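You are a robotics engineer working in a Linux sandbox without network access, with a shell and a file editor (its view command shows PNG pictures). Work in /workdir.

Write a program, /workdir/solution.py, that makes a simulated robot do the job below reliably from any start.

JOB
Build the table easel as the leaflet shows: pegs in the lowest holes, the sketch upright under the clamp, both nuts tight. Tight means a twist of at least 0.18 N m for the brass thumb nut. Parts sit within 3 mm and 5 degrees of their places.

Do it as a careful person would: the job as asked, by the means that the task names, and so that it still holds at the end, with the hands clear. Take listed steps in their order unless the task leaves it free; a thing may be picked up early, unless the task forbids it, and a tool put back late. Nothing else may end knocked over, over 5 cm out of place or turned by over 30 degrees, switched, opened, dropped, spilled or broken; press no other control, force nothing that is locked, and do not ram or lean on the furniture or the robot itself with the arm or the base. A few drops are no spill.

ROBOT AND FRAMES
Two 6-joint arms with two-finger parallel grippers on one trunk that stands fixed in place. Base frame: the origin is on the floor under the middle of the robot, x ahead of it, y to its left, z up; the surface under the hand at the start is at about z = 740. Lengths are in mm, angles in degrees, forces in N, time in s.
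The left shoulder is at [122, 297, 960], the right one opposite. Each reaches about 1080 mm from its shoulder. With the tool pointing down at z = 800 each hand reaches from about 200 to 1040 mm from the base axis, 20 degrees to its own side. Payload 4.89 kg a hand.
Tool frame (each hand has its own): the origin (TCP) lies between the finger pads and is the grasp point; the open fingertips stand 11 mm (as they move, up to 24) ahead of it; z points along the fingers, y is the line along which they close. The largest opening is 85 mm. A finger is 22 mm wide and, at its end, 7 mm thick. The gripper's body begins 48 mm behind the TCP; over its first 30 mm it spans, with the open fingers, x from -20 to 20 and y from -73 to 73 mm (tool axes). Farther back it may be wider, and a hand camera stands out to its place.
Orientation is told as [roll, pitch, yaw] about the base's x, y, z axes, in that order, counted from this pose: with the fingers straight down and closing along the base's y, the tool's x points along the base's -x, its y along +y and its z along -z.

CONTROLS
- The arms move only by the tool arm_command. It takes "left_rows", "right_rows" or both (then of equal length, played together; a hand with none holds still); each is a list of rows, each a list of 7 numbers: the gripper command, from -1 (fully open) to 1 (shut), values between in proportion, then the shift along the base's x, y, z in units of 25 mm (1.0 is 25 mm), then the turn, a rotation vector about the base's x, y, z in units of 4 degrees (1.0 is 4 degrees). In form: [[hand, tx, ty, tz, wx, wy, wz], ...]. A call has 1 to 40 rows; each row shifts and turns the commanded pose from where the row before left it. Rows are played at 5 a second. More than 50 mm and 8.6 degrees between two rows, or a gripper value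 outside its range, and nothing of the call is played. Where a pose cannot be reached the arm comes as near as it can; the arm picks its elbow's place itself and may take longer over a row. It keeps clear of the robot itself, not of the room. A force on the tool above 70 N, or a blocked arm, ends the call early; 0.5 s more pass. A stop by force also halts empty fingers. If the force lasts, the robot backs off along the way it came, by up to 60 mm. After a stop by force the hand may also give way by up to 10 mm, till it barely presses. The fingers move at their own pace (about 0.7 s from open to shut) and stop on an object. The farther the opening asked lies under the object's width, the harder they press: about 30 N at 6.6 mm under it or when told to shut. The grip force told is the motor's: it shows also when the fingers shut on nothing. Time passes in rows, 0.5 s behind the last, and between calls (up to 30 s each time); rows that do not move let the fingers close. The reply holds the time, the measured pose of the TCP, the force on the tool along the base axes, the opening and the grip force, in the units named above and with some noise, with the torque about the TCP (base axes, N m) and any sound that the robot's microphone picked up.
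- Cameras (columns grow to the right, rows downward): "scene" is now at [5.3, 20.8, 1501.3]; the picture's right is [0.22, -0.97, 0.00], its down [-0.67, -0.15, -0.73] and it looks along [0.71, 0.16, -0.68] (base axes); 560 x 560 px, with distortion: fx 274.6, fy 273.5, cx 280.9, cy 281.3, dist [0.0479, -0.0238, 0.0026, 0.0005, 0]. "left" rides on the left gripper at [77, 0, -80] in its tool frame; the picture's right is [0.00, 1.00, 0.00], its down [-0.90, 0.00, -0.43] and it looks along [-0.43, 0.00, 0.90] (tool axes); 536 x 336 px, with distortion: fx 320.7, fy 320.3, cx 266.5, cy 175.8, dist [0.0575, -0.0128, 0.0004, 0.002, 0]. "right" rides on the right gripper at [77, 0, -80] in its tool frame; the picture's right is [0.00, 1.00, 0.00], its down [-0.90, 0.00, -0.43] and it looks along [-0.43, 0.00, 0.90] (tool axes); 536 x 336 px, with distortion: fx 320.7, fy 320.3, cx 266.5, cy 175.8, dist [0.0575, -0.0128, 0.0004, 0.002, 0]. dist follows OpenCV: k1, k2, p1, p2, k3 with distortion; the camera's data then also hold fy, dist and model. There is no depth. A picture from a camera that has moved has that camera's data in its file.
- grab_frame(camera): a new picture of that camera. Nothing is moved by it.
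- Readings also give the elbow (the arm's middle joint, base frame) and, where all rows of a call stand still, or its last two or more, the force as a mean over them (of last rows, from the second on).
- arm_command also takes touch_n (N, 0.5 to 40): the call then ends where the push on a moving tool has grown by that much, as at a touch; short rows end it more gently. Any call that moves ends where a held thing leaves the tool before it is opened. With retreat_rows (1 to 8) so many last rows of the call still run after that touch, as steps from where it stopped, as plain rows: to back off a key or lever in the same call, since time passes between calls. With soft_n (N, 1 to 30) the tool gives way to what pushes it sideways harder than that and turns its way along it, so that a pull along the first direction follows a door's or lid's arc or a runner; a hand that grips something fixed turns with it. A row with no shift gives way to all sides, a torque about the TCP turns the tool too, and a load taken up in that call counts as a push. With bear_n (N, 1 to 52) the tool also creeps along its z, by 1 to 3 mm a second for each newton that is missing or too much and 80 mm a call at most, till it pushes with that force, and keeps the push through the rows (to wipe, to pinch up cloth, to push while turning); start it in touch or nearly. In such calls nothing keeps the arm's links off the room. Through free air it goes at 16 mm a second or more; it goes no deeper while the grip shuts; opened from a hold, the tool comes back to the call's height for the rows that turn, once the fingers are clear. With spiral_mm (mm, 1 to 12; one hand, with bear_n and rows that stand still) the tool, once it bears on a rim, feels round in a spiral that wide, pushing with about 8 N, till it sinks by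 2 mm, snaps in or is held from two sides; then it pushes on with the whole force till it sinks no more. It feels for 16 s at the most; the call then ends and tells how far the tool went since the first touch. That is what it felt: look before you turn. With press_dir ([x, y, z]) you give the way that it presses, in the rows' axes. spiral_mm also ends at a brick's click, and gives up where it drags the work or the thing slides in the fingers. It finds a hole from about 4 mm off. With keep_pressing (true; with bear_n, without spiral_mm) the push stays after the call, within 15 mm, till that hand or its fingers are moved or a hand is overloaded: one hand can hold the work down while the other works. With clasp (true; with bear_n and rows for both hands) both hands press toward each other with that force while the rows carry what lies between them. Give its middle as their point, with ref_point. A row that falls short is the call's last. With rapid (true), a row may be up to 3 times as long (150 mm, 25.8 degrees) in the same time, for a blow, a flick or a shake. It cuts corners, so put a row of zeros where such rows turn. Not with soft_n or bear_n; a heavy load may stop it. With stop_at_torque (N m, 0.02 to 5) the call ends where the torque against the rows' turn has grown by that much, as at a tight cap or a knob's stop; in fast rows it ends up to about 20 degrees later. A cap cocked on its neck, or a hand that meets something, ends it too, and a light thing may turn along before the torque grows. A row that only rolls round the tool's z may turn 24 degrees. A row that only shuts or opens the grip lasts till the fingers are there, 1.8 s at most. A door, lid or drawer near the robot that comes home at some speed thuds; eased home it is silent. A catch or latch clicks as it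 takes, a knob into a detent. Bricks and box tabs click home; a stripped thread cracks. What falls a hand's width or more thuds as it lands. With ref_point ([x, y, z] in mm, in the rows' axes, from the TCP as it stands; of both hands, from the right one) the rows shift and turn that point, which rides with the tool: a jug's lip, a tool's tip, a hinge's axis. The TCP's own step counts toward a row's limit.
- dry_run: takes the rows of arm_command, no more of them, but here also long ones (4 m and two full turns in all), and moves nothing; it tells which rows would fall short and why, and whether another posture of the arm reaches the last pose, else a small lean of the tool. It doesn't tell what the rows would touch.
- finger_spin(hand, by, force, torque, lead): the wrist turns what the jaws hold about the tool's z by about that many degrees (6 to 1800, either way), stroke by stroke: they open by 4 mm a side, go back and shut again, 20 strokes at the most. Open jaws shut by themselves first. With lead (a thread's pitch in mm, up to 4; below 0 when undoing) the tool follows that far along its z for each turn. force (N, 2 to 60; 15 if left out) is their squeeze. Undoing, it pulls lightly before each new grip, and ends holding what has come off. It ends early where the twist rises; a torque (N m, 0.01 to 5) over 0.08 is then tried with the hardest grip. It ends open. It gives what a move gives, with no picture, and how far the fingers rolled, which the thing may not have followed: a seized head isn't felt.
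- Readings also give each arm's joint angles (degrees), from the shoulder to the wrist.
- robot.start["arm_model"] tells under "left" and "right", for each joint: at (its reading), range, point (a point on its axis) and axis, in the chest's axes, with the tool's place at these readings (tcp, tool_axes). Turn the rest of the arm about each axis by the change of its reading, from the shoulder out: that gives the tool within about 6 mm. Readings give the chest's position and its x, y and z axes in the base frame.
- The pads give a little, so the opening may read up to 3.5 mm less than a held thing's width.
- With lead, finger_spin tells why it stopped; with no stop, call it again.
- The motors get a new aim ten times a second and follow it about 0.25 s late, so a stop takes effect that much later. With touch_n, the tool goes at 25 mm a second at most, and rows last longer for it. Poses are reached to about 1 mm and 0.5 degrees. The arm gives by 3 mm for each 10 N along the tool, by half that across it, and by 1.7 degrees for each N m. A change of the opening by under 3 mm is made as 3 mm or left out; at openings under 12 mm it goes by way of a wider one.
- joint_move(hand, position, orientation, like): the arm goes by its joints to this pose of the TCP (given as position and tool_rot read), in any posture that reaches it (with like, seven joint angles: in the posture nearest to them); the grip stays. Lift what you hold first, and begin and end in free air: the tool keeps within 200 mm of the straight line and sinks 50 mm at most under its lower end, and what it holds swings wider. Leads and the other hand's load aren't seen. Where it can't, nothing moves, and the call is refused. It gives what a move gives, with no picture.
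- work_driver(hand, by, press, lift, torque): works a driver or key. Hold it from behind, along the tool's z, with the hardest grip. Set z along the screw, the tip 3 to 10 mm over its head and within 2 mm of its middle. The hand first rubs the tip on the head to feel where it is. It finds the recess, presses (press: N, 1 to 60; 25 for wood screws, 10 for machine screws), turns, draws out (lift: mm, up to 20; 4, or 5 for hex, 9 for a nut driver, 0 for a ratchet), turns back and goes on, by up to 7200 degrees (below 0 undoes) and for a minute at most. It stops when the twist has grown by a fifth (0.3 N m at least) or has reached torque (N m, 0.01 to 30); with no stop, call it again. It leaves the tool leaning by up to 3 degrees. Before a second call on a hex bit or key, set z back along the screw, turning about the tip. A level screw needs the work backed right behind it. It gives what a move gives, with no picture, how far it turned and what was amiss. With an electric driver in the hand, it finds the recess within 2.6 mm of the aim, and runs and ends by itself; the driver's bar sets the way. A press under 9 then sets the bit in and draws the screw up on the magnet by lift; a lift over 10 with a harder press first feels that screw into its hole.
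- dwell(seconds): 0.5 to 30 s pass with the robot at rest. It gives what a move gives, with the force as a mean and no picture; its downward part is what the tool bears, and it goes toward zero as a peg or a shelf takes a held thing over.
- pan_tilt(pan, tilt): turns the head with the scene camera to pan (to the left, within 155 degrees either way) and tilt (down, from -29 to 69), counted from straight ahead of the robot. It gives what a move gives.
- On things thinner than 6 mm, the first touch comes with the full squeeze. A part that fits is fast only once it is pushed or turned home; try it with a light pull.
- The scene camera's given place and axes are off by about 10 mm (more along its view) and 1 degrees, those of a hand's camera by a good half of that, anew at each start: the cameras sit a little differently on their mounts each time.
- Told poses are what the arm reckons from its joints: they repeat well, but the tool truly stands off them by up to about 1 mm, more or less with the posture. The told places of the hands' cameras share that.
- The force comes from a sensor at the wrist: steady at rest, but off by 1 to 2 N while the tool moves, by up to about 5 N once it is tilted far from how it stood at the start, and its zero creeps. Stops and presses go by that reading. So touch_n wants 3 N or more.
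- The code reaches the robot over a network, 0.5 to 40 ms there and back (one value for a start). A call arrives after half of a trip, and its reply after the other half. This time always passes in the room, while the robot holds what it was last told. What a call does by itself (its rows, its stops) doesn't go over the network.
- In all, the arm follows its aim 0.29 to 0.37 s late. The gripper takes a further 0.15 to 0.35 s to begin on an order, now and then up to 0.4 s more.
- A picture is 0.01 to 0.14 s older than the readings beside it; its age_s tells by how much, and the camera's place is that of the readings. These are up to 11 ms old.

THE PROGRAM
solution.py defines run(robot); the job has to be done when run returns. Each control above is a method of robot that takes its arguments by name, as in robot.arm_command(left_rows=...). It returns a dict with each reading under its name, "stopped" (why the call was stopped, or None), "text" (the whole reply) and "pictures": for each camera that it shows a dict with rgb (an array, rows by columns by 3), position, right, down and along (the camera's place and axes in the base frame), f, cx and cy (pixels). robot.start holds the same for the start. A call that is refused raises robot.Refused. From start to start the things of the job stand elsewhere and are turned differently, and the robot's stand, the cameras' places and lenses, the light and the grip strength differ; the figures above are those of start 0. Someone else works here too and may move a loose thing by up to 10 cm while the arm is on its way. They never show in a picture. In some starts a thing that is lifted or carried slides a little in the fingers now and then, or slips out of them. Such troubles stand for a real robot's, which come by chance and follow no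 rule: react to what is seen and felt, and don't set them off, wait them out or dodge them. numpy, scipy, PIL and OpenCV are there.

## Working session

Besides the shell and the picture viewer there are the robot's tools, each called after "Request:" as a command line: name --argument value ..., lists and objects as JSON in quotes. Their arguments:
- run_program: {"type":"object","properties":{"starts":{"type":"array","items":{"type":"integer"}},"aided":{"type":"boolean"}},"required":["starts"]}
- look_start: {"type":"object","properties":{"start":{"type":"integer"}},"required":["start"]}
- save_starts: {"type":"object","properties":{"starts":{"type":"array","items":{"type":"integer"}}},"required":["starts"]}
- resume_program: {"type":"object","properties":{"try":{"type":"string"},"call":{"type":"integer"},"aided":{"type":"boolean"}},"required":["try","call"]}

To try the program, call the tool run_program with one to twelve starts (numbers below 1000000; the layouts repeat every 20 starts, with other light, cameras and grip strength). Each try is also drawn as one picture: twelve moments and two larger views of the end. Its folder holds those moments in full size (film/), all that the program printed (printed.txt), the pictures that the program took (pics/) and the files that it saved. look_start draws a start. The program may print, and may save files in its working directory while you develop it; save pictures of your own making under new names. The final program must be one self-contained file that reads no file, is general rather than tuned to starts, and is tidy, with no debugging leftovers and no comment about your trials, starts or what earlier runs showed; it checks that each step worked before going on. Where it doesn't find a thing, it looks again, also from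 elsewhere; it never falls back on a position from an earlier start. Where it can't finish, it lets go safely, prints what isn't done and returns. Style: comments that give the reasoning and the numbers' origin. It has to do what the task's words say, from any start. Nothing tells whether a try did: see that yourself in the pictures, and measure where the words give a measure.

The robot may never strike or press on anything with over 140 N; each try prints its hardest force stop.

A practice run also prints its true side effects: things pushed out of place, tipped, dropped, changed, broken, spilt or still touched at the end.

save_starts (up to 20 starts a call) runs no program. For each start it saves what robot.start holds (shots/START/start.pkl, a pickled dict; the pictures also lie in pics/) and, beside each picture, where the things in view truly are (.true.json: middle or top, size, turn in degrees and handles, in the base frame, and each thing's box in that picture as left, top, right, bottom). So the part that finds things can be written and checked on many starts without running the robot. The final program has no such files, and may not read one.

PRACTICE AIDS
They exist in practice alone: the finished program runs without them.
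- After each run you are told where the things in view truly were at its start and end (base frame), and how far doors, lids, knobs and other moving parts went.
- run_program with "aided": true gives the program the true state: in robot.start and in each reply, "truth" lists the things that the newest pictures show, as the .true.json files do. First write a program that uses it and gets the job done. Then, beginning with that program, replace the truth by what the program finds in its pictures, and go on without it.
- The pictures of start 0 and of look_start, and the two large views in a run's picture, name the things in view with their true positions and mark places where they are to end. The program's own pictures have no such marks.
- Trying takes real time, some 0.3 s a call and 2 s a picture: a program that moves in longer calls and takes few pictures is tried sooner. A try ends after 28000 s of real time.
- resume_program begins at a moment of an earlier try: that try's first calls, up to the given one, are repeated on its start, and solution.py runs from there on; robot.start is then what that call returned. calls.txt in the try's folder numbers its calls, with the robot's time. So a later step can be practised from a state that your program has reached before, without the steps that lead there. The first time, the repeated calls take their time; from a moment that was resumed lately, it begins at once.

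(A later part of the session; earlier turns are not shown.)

View /workdir/runs/025_start39/film.png

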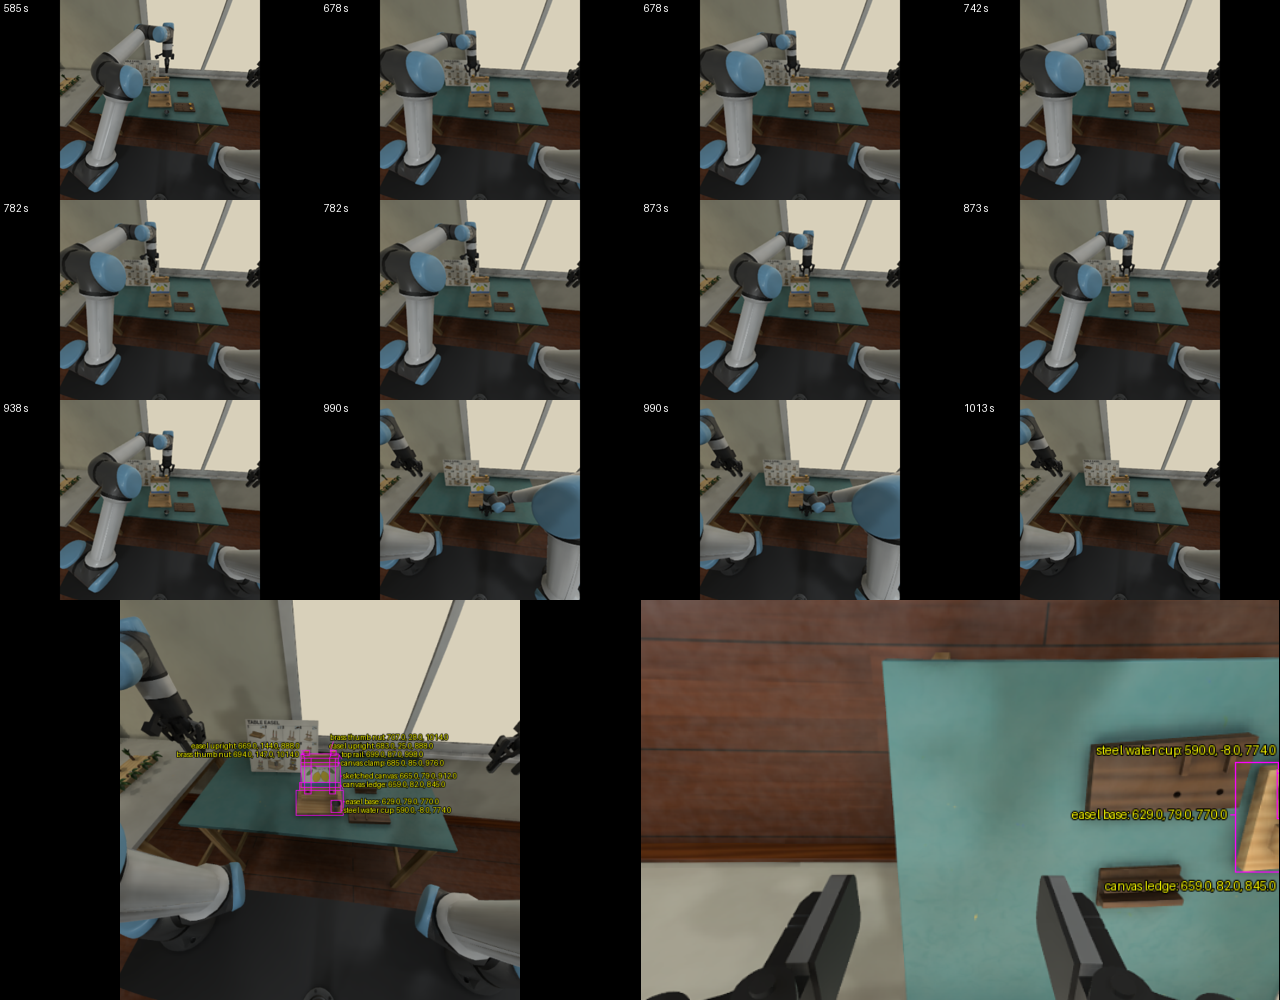

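```bash
cd /workdir/dev; python3 - <<'E'
from ed import *
between('p9_job.py','    def put_away(self, arm):','def run(robot)','''    def put_away(self, arm):
        """Set the load down as it lay before: where it came from, or on the bare table."""
        thing, hold = arm.load, arm.hold
        stand_in = Thing(thing.kind, hold.source)
        spots = itertools.chain([hold.source] * (thing.kind != "canvas"), self.free_spots(stand_in, [self.base.footprint(40)]))
        for spot in itertools.islice(spots, 400):
            if self.holds(thing, spot, [hold]):
                return self.set_down(arm, spot)
        raise Trouble("there is no room to put the %s down" % thing.kind)


''')
sub('p8_hands.py','"merit arm grip opening place")','"merit arm grip opening place source", defaults=[None] * 3)')
sub('p8_hands.py','Hold(-g.cost, arm, g, None, None)','Hold(-g.cost, arm, g)')
sub('p8_hands.py','''        arm.grip = grip
''','''        arm.grip, arm.hold = grip, hold._replace(source=thing.pose)
''')
sub('p9_job.py','''            checkpoint(self, 90); shot("on", arm.look(), [thing]); pickle.dump((thing.held, goal), open("nut.pkl", "wb"))  #DEV
''','')
sub('p5_arm.py','''        self.reply = reply
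''','''        self.reply = reply
        heard(self)  #DEV
''')
between('x_dev.py','def log(*a):','def shot(','''def log(*a):
    W=DEV['W']; t=max(x.reply['time_s'] for x in W.arms) if W else 0
    print('%6.1f'%t,*[('%.2f'%x if isinstance(x,float) else x) for x in a],flush=True,file=DEV.setdefault('file',None) or DEV.update(file=open('log.txt','w')) or DEV['file'])
def heard(a):
    if DEV['W'] and extra(a): log('   #',a.side,extra(a),a.force,a.width)
''')
sub('x_dev.py',"open('state_%02d.pkl'%step,'wb')); log('== checkpoint',step)","open('state_%02d.pkl'%(step+100*DEV.setdefault(step,0)),'wb')); log('== checkpoint',step+100*DEV[step]); DEV[step]+=1")
sub('p9_job.py','log("TROUBLE", [extra(a) for a in job.arms])','log("TROUBLE", trouble); [shot("trouble", a.look(), [t for t in job.things if t.kind in SHAPES]) for a in job.arms if gap(a.pose, a.rest)[0] > 30]')
sub('p9_job.py','troubles < 12','troubles < 4')
s=open('p9_job.py').read().replace(', arm.width, extra(arm))',', arm.width)').replace(', arm.reply["stopped"], extra(arm))',')'); open('p9_job.py','w').write(s)
sub('t_plan.py',"if not V: g['log']=lambda *a:None","g['log']=print if V else lambda *a:None")
sub('t_plan.py',"        arm.line(goal@shift(0,0,f.stop)@inv(t.held)); s.let_go(arm,arm.aim@shift(0,0,-50)); t.place=turned; t.pose=goal;","        arm.line(goal@shift(0,0,f.stop)@inv(t.held)); s.let_go(arm,arm.aim@shift(0,0,-50)); t.place=EASEL@inv(FEET)@turned if t.kind=='upright' else turned; t.pose=s.base.pose@t.place;")
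E
(python3 t_plan.py 0 1 2 3 4 5 6 7 8 9 > /tmp/a.txt 2>&1 & python3 t_plan.py 10 11 12 13 14 15 16 17 18 19 > /tmp/b.txt 2>&1; wait); cat /tmp/a.txt /tmp/b.txt; python3 build.py
```

```text
0  bas:L0>(650,110) base(650,110,-20) | upr:L-0 upr:L-3 peg:R-1 peg:R-2 led:L0 can:R-2 cla:L0 rai:L0 was:L-6 was:R-6 nut:R-10>(630,-239) nut:L-3 nut:R-10>(600,-329) nut:R-2 cup:L-1 rows 1291 40s
1  peg:R0>(630,-360) peg:R0>(629,-420) bas:L-3>(680,-50) base(680,-50,0) | upr:L-3 upr:L0 peg:R-4  !!!! the free hand cannot hold the base rows 405 18s
2  cup:R-1>(599,-269) peg:R0>(600,-359) bas:R-2>(630,-40) base(630,-40,0) | upr:L-1 upr:L0 peg:R-3  !!!! the free hand cannot hold the base rows 413 19s
3  bas:L0>(600,0) base(600,0,0) | upr:L-1 upr:L0 peg:R-2  !!!! the free hand cannot hold the base rows 284 26s
4  led:L-3>(818,477) upr:R-22>(877,-319) cup:R-2>(660,-420) bas:L-4>(680,150) base(680,150,0) | upr:L0 upr:R-10 peg:R-2 peg:L-7>(629,-239) peg:R-3 led:L-6 can:R-6 cla:L0 rai:L-4 was:L-10 was:L-18  !!!! no hand can bring a nut to its place rows 1332 29s
5  led:L-9>(698,450) upr:R-24>(540,-421) bas:L-4>(600,150) base(600,150,0) | upr:L0 upr:R-2 peg:R-2 peg:R-2 led:L0 can:R-4 cla:L0 rai:L0 was:L-6 was:L-6  !!!! no hand can bring a nut to its place rows 1088 34s
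6  cup:R-0>(600,-480) peg:R-1>(660,150) bas:L-3>(630,-50) base(630,-50,0) | upr:L-1 upr:L0 peg:L-2 peg:R-2 led:L0 can:R0 cla:L-5 rai:L-3 was:R-7 was:R-5 nut:R-3 nut:R0 cup:R-1 rows 1248 26s
7  bas:R0>(600,0) base(600,0,-20) | upr:L-1 upr:L-2 peg:R0 peg:R-1 led:L0 can:R0 cla:L-0 rai:L-0 was:R-6 was:R-5  !!!! no hand can bring a nut to its place rows 936 38s
8  bas:R0>(630,-50) base(630,-50,0) | upr:L-1 upr:L-1 peg:L-3 peg:R-2 led:R-8 can:R0 cla:L-1 rai:L-3 was:R-7 was:R-11 nut:R-11>(599,-449) nut:R-3 nut:R-11>(599,-449) nut:R0 cup:R-1 rows 1202 38s
9  bas:L0>(650,120) base(650,120,0) | upr:L0 upr:L-1 peg:R-2 peg:R-2 led:L-12  !!!! no free way for the left arm rows 515 36s
10  cup:R0>(600,-359) peg:L0>(570,240) bas:R-5>(600,30) base(600,30,0) | upr:L-5 upr:L-19>(599,291) upr:L-1 peg:L-2 peg:R-2 led:L0 can:R-0 cla:L0 rai:L0 was:R-9 was:R-5 nut:R-10>(569,-239) nut:L-11 nut:R-10>(569,-239) nut:R0 cup:R-1 rows 1412 38s
11  upr:L-9>(628,381) cup:R-1>(569,-300) bas:L-5>(650,120) base(650,120,-20) | upr:L0 upr:L0 peg:R-1 peg:R-3 led:L0 can:R-3 cla:L0 rai:L0 was:L-14 was:R-8  !!!! no hand can bring a nut to its place rows 1094 36s
12  bas:L-0>(640,-30) base(640,-30,-29) | upr:L-1 upr:L-3 peg:R-0 peg:R-1 led:L-1 can:R0 cla:L-3 rai:L-6 was:R-6 was:R-5  !!!! no hand can bring a nut to its place rows 924 44s
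13  cup:R0>(600,-389) bas:L0>(630,30) base(630,30,0) | upr:L-0 upr:L-1 peg:R-2 peg:L-6  !!!! the free hand cannot hold the base rows 516 24s
14  base(650,87,-2) | upr:L-2 upr:L-3 peg:R-2 peg:R-2 led:L0 can:R-3 cla:L0 rai:L0 was:L-7 was:R-8 nut:R-10>(600,-149) nut:L-2 nut:R-10>(600,-149) nut:L-4 cup:L-1 rows 1220 45s
15  base(674,117,18) | upr:L0 upr:L-0 peg:L-3 peg:L-6  !!!! the free hand cannot hold the base rows 330 37s
16  cup:R0>(599,-390) bas:L0>(600,80) base(600,80,0) | upr:L-1 upr:L-1 peg:R-2  !!!! the free hand cannot hold the base rows 327 33s
17  upr:L-0>(607,172) bas:R0>(600,-20) base(600,-20,0) | upr:L-1 upr:L0 peg:R-3  !!!! the free hand cannot hold the base rows 354 29s
18  bas:L0>(650,100) base(650,100,30) | upr:L0 upr:L0 peg:L-0 peg:L0  !!!! the free hand cannot hold the base rows 395 31s
19  base(618,76,6) | upr:L0 upr:L-1 peg:L-1 peg:R-3 led:L0 can:R-1 cla:L0 rai:L0 was:L-6 was:L-7 nut:R-10>(569,-329) nut:L-7 nut:R-10>(599,-329) nut:R-4 cup:R-1 rows 1159 34s
1818 lines
```

```bash
cd /workdir/dev; cat > t_dbg.py <<'E'
from offline import *
g=load('x_dev.py'); globals().update(g); g['log']=lambda *a:None; g['extra']=lambda a:''
def world(s):
    r=FakeRobot(s); W=Job(r); lay=pickle.load(open(f'lay{s}.pkl','rb')); W.top=lay['top']
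    W.things=[Thing(k,T) for k,T in lay['things'] if k not in('nut','washer')]; W.base=W.things[0]; W.base.place=shift(); W.table=W.base.pose[2,3]
    B=[t for t in W.things if t.kind=='block'][0]
    if B.pose[1,0]>0: B.pose=B.pose@rz(180)
    W.things+=[Thing(k,B.pose@T) for k in('nut','washer') for T in SEATS[k]]
    for t in W.things:
        low=t.outline()[:,2].min()-W.table
        if abs(low)<4: t.pose=moved(t.pose,(0,0,-low))
    return W
E
python3 - <<'E'
from t_dbg import *
W=world(19)
for stage,among,hold,thing in W.rehearse(W.base.pose):
    if thing.kind=='nut':
        print('among',collections.Counter(h.arm.side for h in among),max(h.merit for h in among), hold and hold.merit)
        for t in stage.loose('nut'):
            print(t.pose[:3,3],collections.Counter((h.arm.side,h.grip.cost) for h in stage.holds(t,t.pose)))
            a=stage.arms[0]; ob=stage.obstacles(a,[t],[stage.arms[1].rest])
            print([round(stage.room_along(a,[moved(t.pose@gr.entry,(0,0,dz)) for dz in (0,55)],ob,gr.width,close=True),1) for gr in grips('nut')])
E
```

```text
among Counter({'left': 12}) 0.0 None
[ 552.27 -237.37  759.04] Counter({('right', 10): 11, ('left', 10): 8})
[np.float64(0.9), np.float64(0.9), np.float64(0.9), np.float64(0.9), np.float64(0.9), np.float64(0.9), np.float64(0.9), np.float64(0.9), np.float64(0.9), np.float64(0.9), np.float64(0.9), np.float64(0.9), -inf, -inf, -inf, np.float64(5.5), np.float64(-13.4), np.float64(5.5), np.float64(5.5), np.float64(5.5), np.float64(5.5), np.float64(5.5), np.float64(5.5), np.float64(5.5)]
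[ 608.07 -232.65  759.04] Counter({('right', 10): 11, ('left', 10): 6})
[np.float64(0.9), np.float64(0.9), np.float64(0.9), np.float64(0.9), np.float64(0.9), np.float64(0.9), np.float64(0.9), np.float64(0.9), np.float64(0.9), np.float64(0.9), np.float64(0.9), np.float64(0.9), -inf, -inf, -inf, -inf, np.float64(-34.0), np.float64(-35.1), np.float64(5.5), np.float64(5.5), np.float64(5.5), np.float64(5.5), np.float64(5.5), np.float64(5.5)]
among Counter({'left': 12, 'right': 12}) -0.6372016427580434 None
[ 608.07 -232.65  759.04] Counter({('right', 10): 11, ('left', 10): 6})
[np.float64(0.9), np.float64(0.9), np.float64(0.9), np.float64(0.9), np.float64(0.9), np.float64(0.9), np.float64(0.9), np.float64(0.9), np.float64(0.9), np.float64(0.9), np.float64(0.9), np.float64(0.9), -inf, -inf, -inf, -inf, np.float64(-34.0), np.float64(-35.1), np.float64(5.5), np.float64(5.5), np.float64(5.5), np.float64(5.5), np.float64(5.5), np.float64(5.5)]
```

```bash
cd /workdir/dev; python3 - <<'E'
from ed import *
for f,ind in (('t_plan.py','    '),('t_dbg.py','    ')):
    l=ind+"W.things+=[Thing(k,B.pose@T) for k in('nut','washer') for T in SEATS[k]]\n"
    sub(f,l,ind+"B.pose=moved(B.pose,(0,0,W.table-B.pose[2,3]))\n"+l)
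import numpy as np
from scipy.optimize import linprog
C=np.array([(x,y) for x in(-120,120) for y in(-80,80)],float)
def cap(P,Fb,mu=.62,W=8.5):
    best=0
    for F in np.arange(4,60,.5):
        # normal loads: linear distribution, clipped
        tot=W+Fb+F*.187; mx=Fb*P[0]+F*.187*60; my=W*15+Fb*P[1]+F*.187*35+F*.98*88
        if abs(my/tot)>80: break
        a=(mx/tot/120+1)/2; b=(my/tot/80+1)/2; N=tot*np.array([(1-a)*(1-b),(1-a)*b,a*(1-b),a*b])
        ang=np.linspace(0,2*np.pi,16,endpoint=False); D=np.c_[np.cos(ang),np.sin(ang)]
        A=np.hstack([np.array([D[:,0],D[:,1],c[0]*D[:,1]-c[1]*D[:,0]]) for c in C]); 
        r=linprog(np.zeros(64),A_ub=np.kron(np.eye(4),np.ones(16)),b_ub=mu*N,A_eq=A,b_eq=[0,-F*.98,-F*.98*60])
        if not r.success: break
        best=F
    return best
print('old far end, 24 N:',cap((-114,-57),24),cap((-116,-35),24))
print('x:',*range(-110,111,22))
for y in(-70,-50,-30,-10,10,30,65): print(y,*[cap((x,y),48) for x in range(-110,111,22)])
E
```

```text
old far end, 24 N: 12.5 12.0
x: -110 -88 -66 -44 -22 0 22 44 66 88 110
-70 17.0 22.0 26.0 28.5 31.5 34.0 36.5 38.5 40.0 39.0 37.5
-50 20.0 23.0 26.0 28.5 31.5 34.0 36.0 38.5 40.0 39.0 37.0
-30 20.0 22.5 25.5 28.0 31.0 33.5 36.0 38.5 40.0 39.0 36.5
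-10 18.0 20.5 23.5 26.5 29.5 32.5 35.5 38.5 40.0 39.0 35.5
10 15.5 18.0 21.0 24.0 27.5 30.5 34.0 37.0 40.0 38.0 32.5
30 12.5 15.5 19.0 22.0 25.0 28.5 32.0 35.5 37.5 33.5 27.0
65 8.0 11.0 14.5 16.0 16.0 16.0 16.0 16.0 16.0 16.0 16.0
```

```bash
cd /workdir/dev; python3 - <<'E'
from ed import *
between('p9_job.py','    def brace(self, arm, busy):','    def sight_easel(','''    def brace(self, arm, busy):
        """Press the base down while the other hand goes through the busy poses: a peg takes
        more force than the 6 N at which the base slides. With 48 N on the plate's front half,
        friction holds 40 N in line with the peg, and 20 N from the plate's far end."""
        obstacles = self.obstacles(arm, [self.base], busy)
        with_base = self.obstacles(arm, (), busy)
        peg_x = apply(inv(self.base.pose), busy[0][:3, 3])[0]
        points = [(x, y) for x in (-108, -75, -45, -15, 15, 45, 75, 108) for y in (-55, -35, -12)
                  if np.hypot(*RECESS[:2, 3] - (x, y)) > 32]
        ways = itertools.product(points, (15, 30, 42), range(0, 360, 30), range(0, 360, 45))
        arm.opening, tried = 0, 0
        for (x, y), lean, towards, roll in sorted(ways, key=lambda way: abs(way[0][0] - peg_x) + 2 * way[1]):
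            touch = self.base.pose @ shift(x, y, 18 + lean / 5) @ rz(towards) @ ry(lean) @ rz(roll) @ shift(0, 0, 24) @ DOWN
            poses = [moved(touch, (0, 0, dz)) for dz in (10, 30, 50)]
            if self.room_along(arm, poses, obstacles, 0, enough=12) < 12 or self.room_along(arm, poses, with_base, 0) < 5:
                continue
            poses, tried = self.route(arm, poses[-1]), tried + 1
            if poses is None and tried < 12:
                continue
            if poses is None or arm.play(poses):
                break
            log("  brace", round(peg_x), x, y, lean, towards, roll)  #DEV
            arm.way_out = arm.aim
            arm.line(moved(touch, (0, 0, 8)))
            arm.play([arm.aim] * 10, bear_n=48, press_dir=[0, 0, -1], keep_pressing=True)
            log("  braced", arm.pose[:3, 3] - touch[:3, 3], arm.force)  #DEV
            return
        raise Trouble("the free hand cannot hold the base")

''')
sub('t_plan.py',"g['log']=print if V else lambda *a:None","g['log']=print if V else lambda *a:setattr(W,'note',W.note+' [%d|%d,%d,%d]'%a[1:5]) if a[0]=='  brace' else None")
E
(python3 t_plan.py 0 1 2 3 4 5 6 7 8 9 > /tmp/a.txt 2>&1 & python3 t_plan.py 10 11 12 13 14 15 16 17 18 19 > /tmp/b.txt 2>&1; wait); cat /tmp/a.txt /tmp/b.txt
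```

```text
0  bas:L0>(650,110) base(650,110,-20) | upr:L-0 upr:L-3 peg:R-1 [60|108,-12,30] peg:R-2 [-60|-108,-12,30] led:L0 can:R-2 cla:L0 rai:L0 was:L-6 was:R-6 nut:L-3 nut:R-2 cup:L-1 rows 1188 18s
1  led:L0>(726,456) upr:R-15>(632,-608) upr:L-1>(870,389) bas:L-2>(680,130) base(680,130,0) | upr:L-1 upr:R-2 peg:R-2 [60|-45,-55,15] peg:R-3 [-60|-108,-12,30] led:L0 can:R-3>(660,-450) can:R-5 cla:L-2 rai:L-7 was:L-12 was:R-10 nut:R0>(629,-209) nut:L-2 nut:R0>(629,-209) nut:L-5 cup:R-2 rows 1662 28s
2  cup:R-1>(599,-269) peg:R0>(600,-359) bas:R-2>(630,-40) base(630,-40,0) | upr:L-1 upr:L0 peg:R-3 [60|-45,-55,15] peg:R-2 [-60|-108,-12,30] led:L0 can:R-1 cla:L-1 rai:L-2 was:R-8 was:R-5 nut:R-3 nut:R0 cup:R-1 rows 1217 17s
3  bas:L0>(600,0) base(600,0,0) | upr:L-1 upr:L0 peg:R-2 [60|-45,-55,15] peg:R-2 [-60|-108,-12,30] led:L-4 can:R0 cla:L0 rai:L0 was:L-6 was:R-5 nut:R-3 nut:R0 cup:R-1 rows 1112 20s
4  led:L-3>(818,477) upr:R-22>(877,-319) cup:R-2>(660,-420) bas:L-4>(680,150) base(680,150,0) | upr:L0 upr:R-10 peg:R-2 [60|-45,-55,15] peg:L-7>(629,-239) peg:R-3 [-60|-108,-12,30] led:L-6 can:R-6 cla:L0 rai:L-4 was:L-7 was:L-10 nut:L-12>(659,359) nut:L0 nut:L-14>(659,359) nut:L-2 cup:R-2 rows 1797 46s
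5  led:L-9>(698,450) upr:R-24>(540,-421) bas:L-4>(600,150) base(600,150,0) | upr:L0 upr:R-2 peg:R-2 [60|-45,-55,15] peg:R-2 [-60|-108,-12,30] led:L0 can:R-4 cla:L0 rai:L0 was:L-5 was:L-6 nut:L-2 nut:L-2 cup:R-6 rows 1286 20s
6  cup:R-0>(600,-480) peg:R-1>(660,150) bas:L-3>(630,-50) base(630,-50,0) | upr:L-1 upr:L0 peg:L-2 [60|108,-12,30] peg:R-2 [-60|-108,-12,30] led:L0 can:R0 cla:L-5 rai:L-3 was:R-7 was:R-5 nut:R-3 nut:R0 cup:R-1 rows 1248 28s
7  bas:R0>(600,0) base(600,0,-20) | upr:L-1 upr:L-2 peg:R0 [60|-45,-55,15] peg:R-1 [-60|-108,-12,30] led:L0 can:R0 cla:L-0 rai:L-0 was:R-6 was:R-5 nut:R-2 nut:R0 cup:R-1 rows 1096 21s
8  bas:R0>(630,-50) base(630,-50,0) | upr:L-1 upr:L-1 peg:L-3 [60|108,-12,30] peg:R-2 [-60|-108,-12,30] led:R-8 can:R0 cla:L-1 rai:L-3 was:R-7 was:R-8 nut:R-3 nut:R0 cup:R-1 rows 1093 17s
9  bas:L0>(650,120) base(650,120,0) | upr:L0 upr:L-1 peg:R-2 [60|-45,-55,15] peg:R-2 [-60|-108,-12,30] led:L-12  !!!! no free way for the left arm rows 507 23s
10  cup:R0>(570,-149) peg:R-1>(570,-269) bas:R-6>(600,80) base(600,80,0) | upr:L-4 upr:L-19>(599,291) upr:L-1 peg:R-2 [60|-45,-55,15] peg:R-2 [-60|-108,-12,30] led:L0 can:R-1 cla:L0 rai:L0 was:R-10 was:R-6 nut:L-6 nut:R-1 cup:R-1 rows 1282 26s
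11  upr:L-9>(628,381) cup:R-1>(569,-300) bas:L-5>(600,120) base(600,120,0) | upr:L0 upr:L0 peg:R-2 [60|-45,-55,15] peg:R-2 [-60|-108,-12,30] led:L0 can:R-2 cla:L0 rai:L0 was:L-9 was:R-8 nut:L-2 nut:R-3 cup:R-1 rows 1291 21s
12  bas:L-0>(640,-30) base(640,-30,-29) | upr:L-1 upr:L-3 peg:R-0 [60|-45,-55,15] peg:R-1 [-60|-108,-12,30] led:L-1 can:R0 cla:L-3 rai:L-6 was:R-6 was:R-5 nut:R-2 nut:R0 cup:L-2 rows 1112 15s
13  cup:R0>(600,-389) bas:L0>(630,30) base(630,30,0) | upr:L-0 upr:L-1 peg:R-2 [60|-45,-55,15] peg:L-6 [-60|45,-55,15] led:L0 can:R-1 cla:L0 rai:L0 was:R-9 was:R-5 nut:R-12>(600,240) nut:L0 nut:R-1 cup:R-1 rows 1270 25s
14  bas:L0>(600,0) base(600,0,0) | upr:L-3 upr:L-3 peg:R-2 [60|-45,-55,15] peg:R-2 [-60|-108,-12,30] led:L0 can:R0 cla:L0 rai:L0 was:L-7 was:R-5 nut:R-3 nut:R0 cup:R-1 rows 1085 21s
15  base(674,117,18) | upr:L0 upr:L-0 peg:L-3 [60|-75,-55,15] peg:L-6 [-60|45,-55,15] led:L0 can:L-5 cla:L0 rai:L-7 was:L-5 was:L-8 nut:L-2 nut:L-6 cup:R-1 rows 1042 22s
16  cup:R0>(599,-390) bas:L0>(600,80) base(600,80,0) | upr:L-1 upr:L-1 peg:R-2 [60|-45,-55,15] peg:R-2 [-60|-108,-12,30] led:L-4 can:R-3 cla:L-2 rai:L0 was:L-6 was:R-5 nut:L-4 nut:R-1 cup:R-1 rows 1153 16s
17  upr:L-0>(607,172) bas:R0>(600,-20) base(600,-20,0) | upr:L-1 upr:L0 peg:R-3 [60|-45,-55,15] peg:R-2 [-60|-108,-12,30] led:L-0 can:R0 cla:L-0 rai:L-0 was:R-7 was:R-5 nut:R-2 nut:R0 cup:R-1 rows 1190 19s
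18  peg:R-0>(599,-150) bas:L0>(600,50) base(600,50,0) | upr:L-0 upr:L0 peg:L-2 [60|108,-12,30] peg:R-2 [-60|-108,-12,30] led:L0 can:R-0 cla:L0 rai:L0 was:R-9 was:R-5 nut:L-10 nut:R-0 cup:R-1 rows 1196 30s
19  base(618,76,6) | upr:L0 upr:L-1 peg:L-1 [60|108,-12,30] peg:R-3 [-60|-108,-12,30] led:L0 can:R-1 cla:L0 rai:L0 was:L-6 was:L-7 nut:L-2 nut:L-3 cup:R-1 rows 1030 18s
```

```bash
cd /workdir/dev && ls -la && wc -l p*.py x_dev.py && cat build.py
```

```text
total 336
drwxr-xr-x 2 agent agent  4096 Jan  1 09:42 .
drwxr-xr-x 7 agent agent  4096 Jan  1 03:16 ..
-rw-r--r-- 1 agent agent  1015 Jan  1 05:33 build.py
-rw-r--r-- 1 agent agent   253 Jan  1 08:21 ed.py
-rw-r--r-- 1 agent agent   278 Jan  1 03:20 fixL.pkl
-rw-r--r-- 1 agent agent   794 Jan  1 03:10 geo.py
-rw-r--r-- 1 agent agent  3313 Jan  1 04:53 lay0.pkl
-rw-r--r-- 1 agent agent  3345 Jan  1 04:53 lay1.pkl
-rw-r--r-- 1 agent agent  3313 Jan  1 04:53 lay10.pkl
-rw-r--r-- 1 agent agent  3345 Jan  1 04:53 lay11.pkl
-rw-r--r-- 1 agent agent  3329 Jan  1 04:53 lay12.pkl
-rw-r--r-- 1 agent agent  3361 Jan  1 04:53 lay13.pkl
-rw-r--r-- 1 agent agent  3278 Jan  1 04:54 lay14.pkl
-rw-r--r-- 1 agent agent  3329 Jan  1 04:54 lay15.pkl
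-rw-r--r-- 1 agent agent  3262 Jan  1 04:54 lay16.pkl
-rw-r--r-- 1 agent agent  3345 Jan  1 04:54 lay17.pkl
-rw-r--r-- 1 agent agent  3345 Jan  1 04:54 lay18.pkl
-rw-r--r-- 1 agent agent  3313 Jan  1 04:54 lay19.pkl
-rw-r--r-- 1 agent agent  3297 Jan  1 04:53 lay2.pkl
-rw-r--r-- 1 agent agent  3278 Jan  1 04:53 lay3.pkl
-rw-r--r-- 1 agent agent  3361 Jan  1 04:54 lay4.pkl
-rw-r--r-- 1 agent agent  3246 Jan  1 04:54 lay5.pkl
-rw-r--r-- 1 agent agent  3377 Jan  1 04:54 lay6.pkl
-rw-r--r-- 1 agent agent  3297 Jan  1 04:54 lay7.pkl
-rw-r--r-- 1 agent agent  3297 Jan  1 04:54 lay8.pkl
-rw-r--r-- 1 agent agent  3313 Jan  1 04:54 lay9.pkl
-rw-r--r-- 1 agent agent  1622 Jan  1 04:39 layouts.py
-rw-r--r-- 1 agent agent  1366 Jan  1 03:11 lib0.py
-rw-r--r-- 1 agent agent   897 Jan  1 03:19 m1.py
-rw-r--r-- 1 agent agent  2054 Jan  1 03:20 m2.py
-rw-r--r-- 1 agent agent  2361 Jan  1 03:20 m3.py
-rw-r--r-- 1 agent agent   958 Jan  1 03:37 m4.py
-rw-r--r-- 1 agent agent  1874 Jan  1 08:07 m5.py
-rw-r--r-- 1 agent agent  3375 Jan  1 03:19 meas.py
-rw-r--r-- 1 agent agent   862 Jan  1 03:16 mont.py
-rw-r--r-- 1 agent agent   802 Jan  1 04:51 offline.py
-rw-r--r-- 1 agent agent  1638 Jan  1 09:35 p1_geometry.py
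-rw-r--r-- 1 agent agent  4605 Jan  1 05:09 p2_shapes.py
-rw-r--r-- 1 agent agent  6104 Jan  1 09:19 p3_parts.py
-rw-r--r-- 1 agent agent  7779 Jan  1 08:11 p4_fit.py
-rw-r--r-- 1 agent agent 10095 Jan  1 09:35 p5_arm.py
-rw-r--r-- 1 agent agent  7726 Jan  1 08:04 p6_room.py
-rw-r--r-- 1 agent agent 11114 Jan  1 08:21 p7_sight.py
-rw-r--r-- 1 agent agent 11366 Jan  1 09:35 p8_hands.py
-rw-r--r-- 1 agent agent 28278 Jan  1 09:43 p9_job.py
-rw-r--r-- 1 agent agent   968 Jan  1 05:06 t_brass.py
-rw-r--r-- 1 agent agent  1028 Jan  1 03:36 t_cal.py
-rw-r--r-- 1 agent agent  1541 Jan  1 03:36 t_cal2.py
-rw-r--r-- 1 agent agent  1774 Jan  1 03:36 t_cal3.py
-rw-r--r-- 1 agent agent  1513 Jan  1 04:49 t_col.py
-rw-r--r-- 1 agent agent   718 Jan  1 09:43 t_dbg.py
-rw-r--r-- 1 agent agent  2334 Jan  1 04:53 t_find.py
-rw-r--r-- 1 agent agent   671 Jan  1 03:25 t_ik.py
-rw-r--r-- 1 agent agent   766 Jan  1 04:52 t_lab.py
-rw-r--r-- 1 agent agent  2436 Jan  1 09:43 t_plan.py
-rw-r--r-- 1 agent agent   531 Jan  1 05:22 t_reach.py
-rw-r--r-- 1 agent agent  1472 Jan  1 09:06 vw.py
-rw-r--r-- 1 agent agent  2043 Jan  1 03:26 x1.py
-rw-r--r-- 1 agent agent  2008 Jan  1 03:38 x2.py
-rw-r--r-- 1 agent agent  2591 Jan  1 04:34 x3.py
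-rw-r--r-- 1 agent agent   924 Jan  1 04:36 x4.py
-rw-r--r-- 1 agent agent   917 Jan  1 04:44 x5.py
-rw-r--r-- 1 agent agent  5164 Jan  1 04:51 x_common.py
-rw-r--r-- 1 agent agent  2796 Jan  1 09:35 x_dev.py
-rw-r--r-- 1 agent agent   251 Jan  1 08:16 y1.py
-rw-r--r-- 1 agent agent  1095 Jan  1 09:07 y2.py
   83 p1_geometry.py
   96 p2_shapes.py
  155 p3_parts.py
  151 p4_fit.py
  200 p5_arm.py
  161 p6_room.py
  206 p7_sight.py
  211 p8_hands.py
  509 p9_job.py
   40 x_dev.py
 1812 total
# build.py [final] [strict] [stop=N] [resume=TRY:STEP] [extra files]
import sys,glob,pickle,base64
src=''.join(open(p).read() for p in sorted(glob.glob('/workdir/dev/p[0-9]*_*.py')))
args=sys.argv[1:]; kv=dict(a.split('=') for a in args if '=' in a)
if 'final' in args: src=''.join(l for l in src.splitlines(True) if not l.rstrip().endswith('#DEV'))
else:
    res=None
    if 'resume' in kv:
        t,k=kv['resume'].split(':'); raw=open(f'/workdir/runs/{t}/state_{int(k):02d}.pkl','rb').read(); res=base64.b64encode(raw).decode()
        tm=pickle.loads(raw)['time']; calls=[l.split() for l in open(f'/workdir/runs/{t}/calls.txt')]
        print('resume at call',[c for c in calls if abs(float(c[1])-tm)<.16],tm)
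    src+='\n\n'+open('/workdir/dev/x_dev.py').read()+f'\nSTRICT={"strict" in args}\nSTOP={kv.get("stop",99)}\nRESUME={res!r}\n'
    for e in args:
        if e.endswith('.py'): src+='\n\n'+open('/workdir/dev/'+e).read()
open('/workdir/solution.py','w').write(src)
print(len(src.splitlines()),'lines')
```

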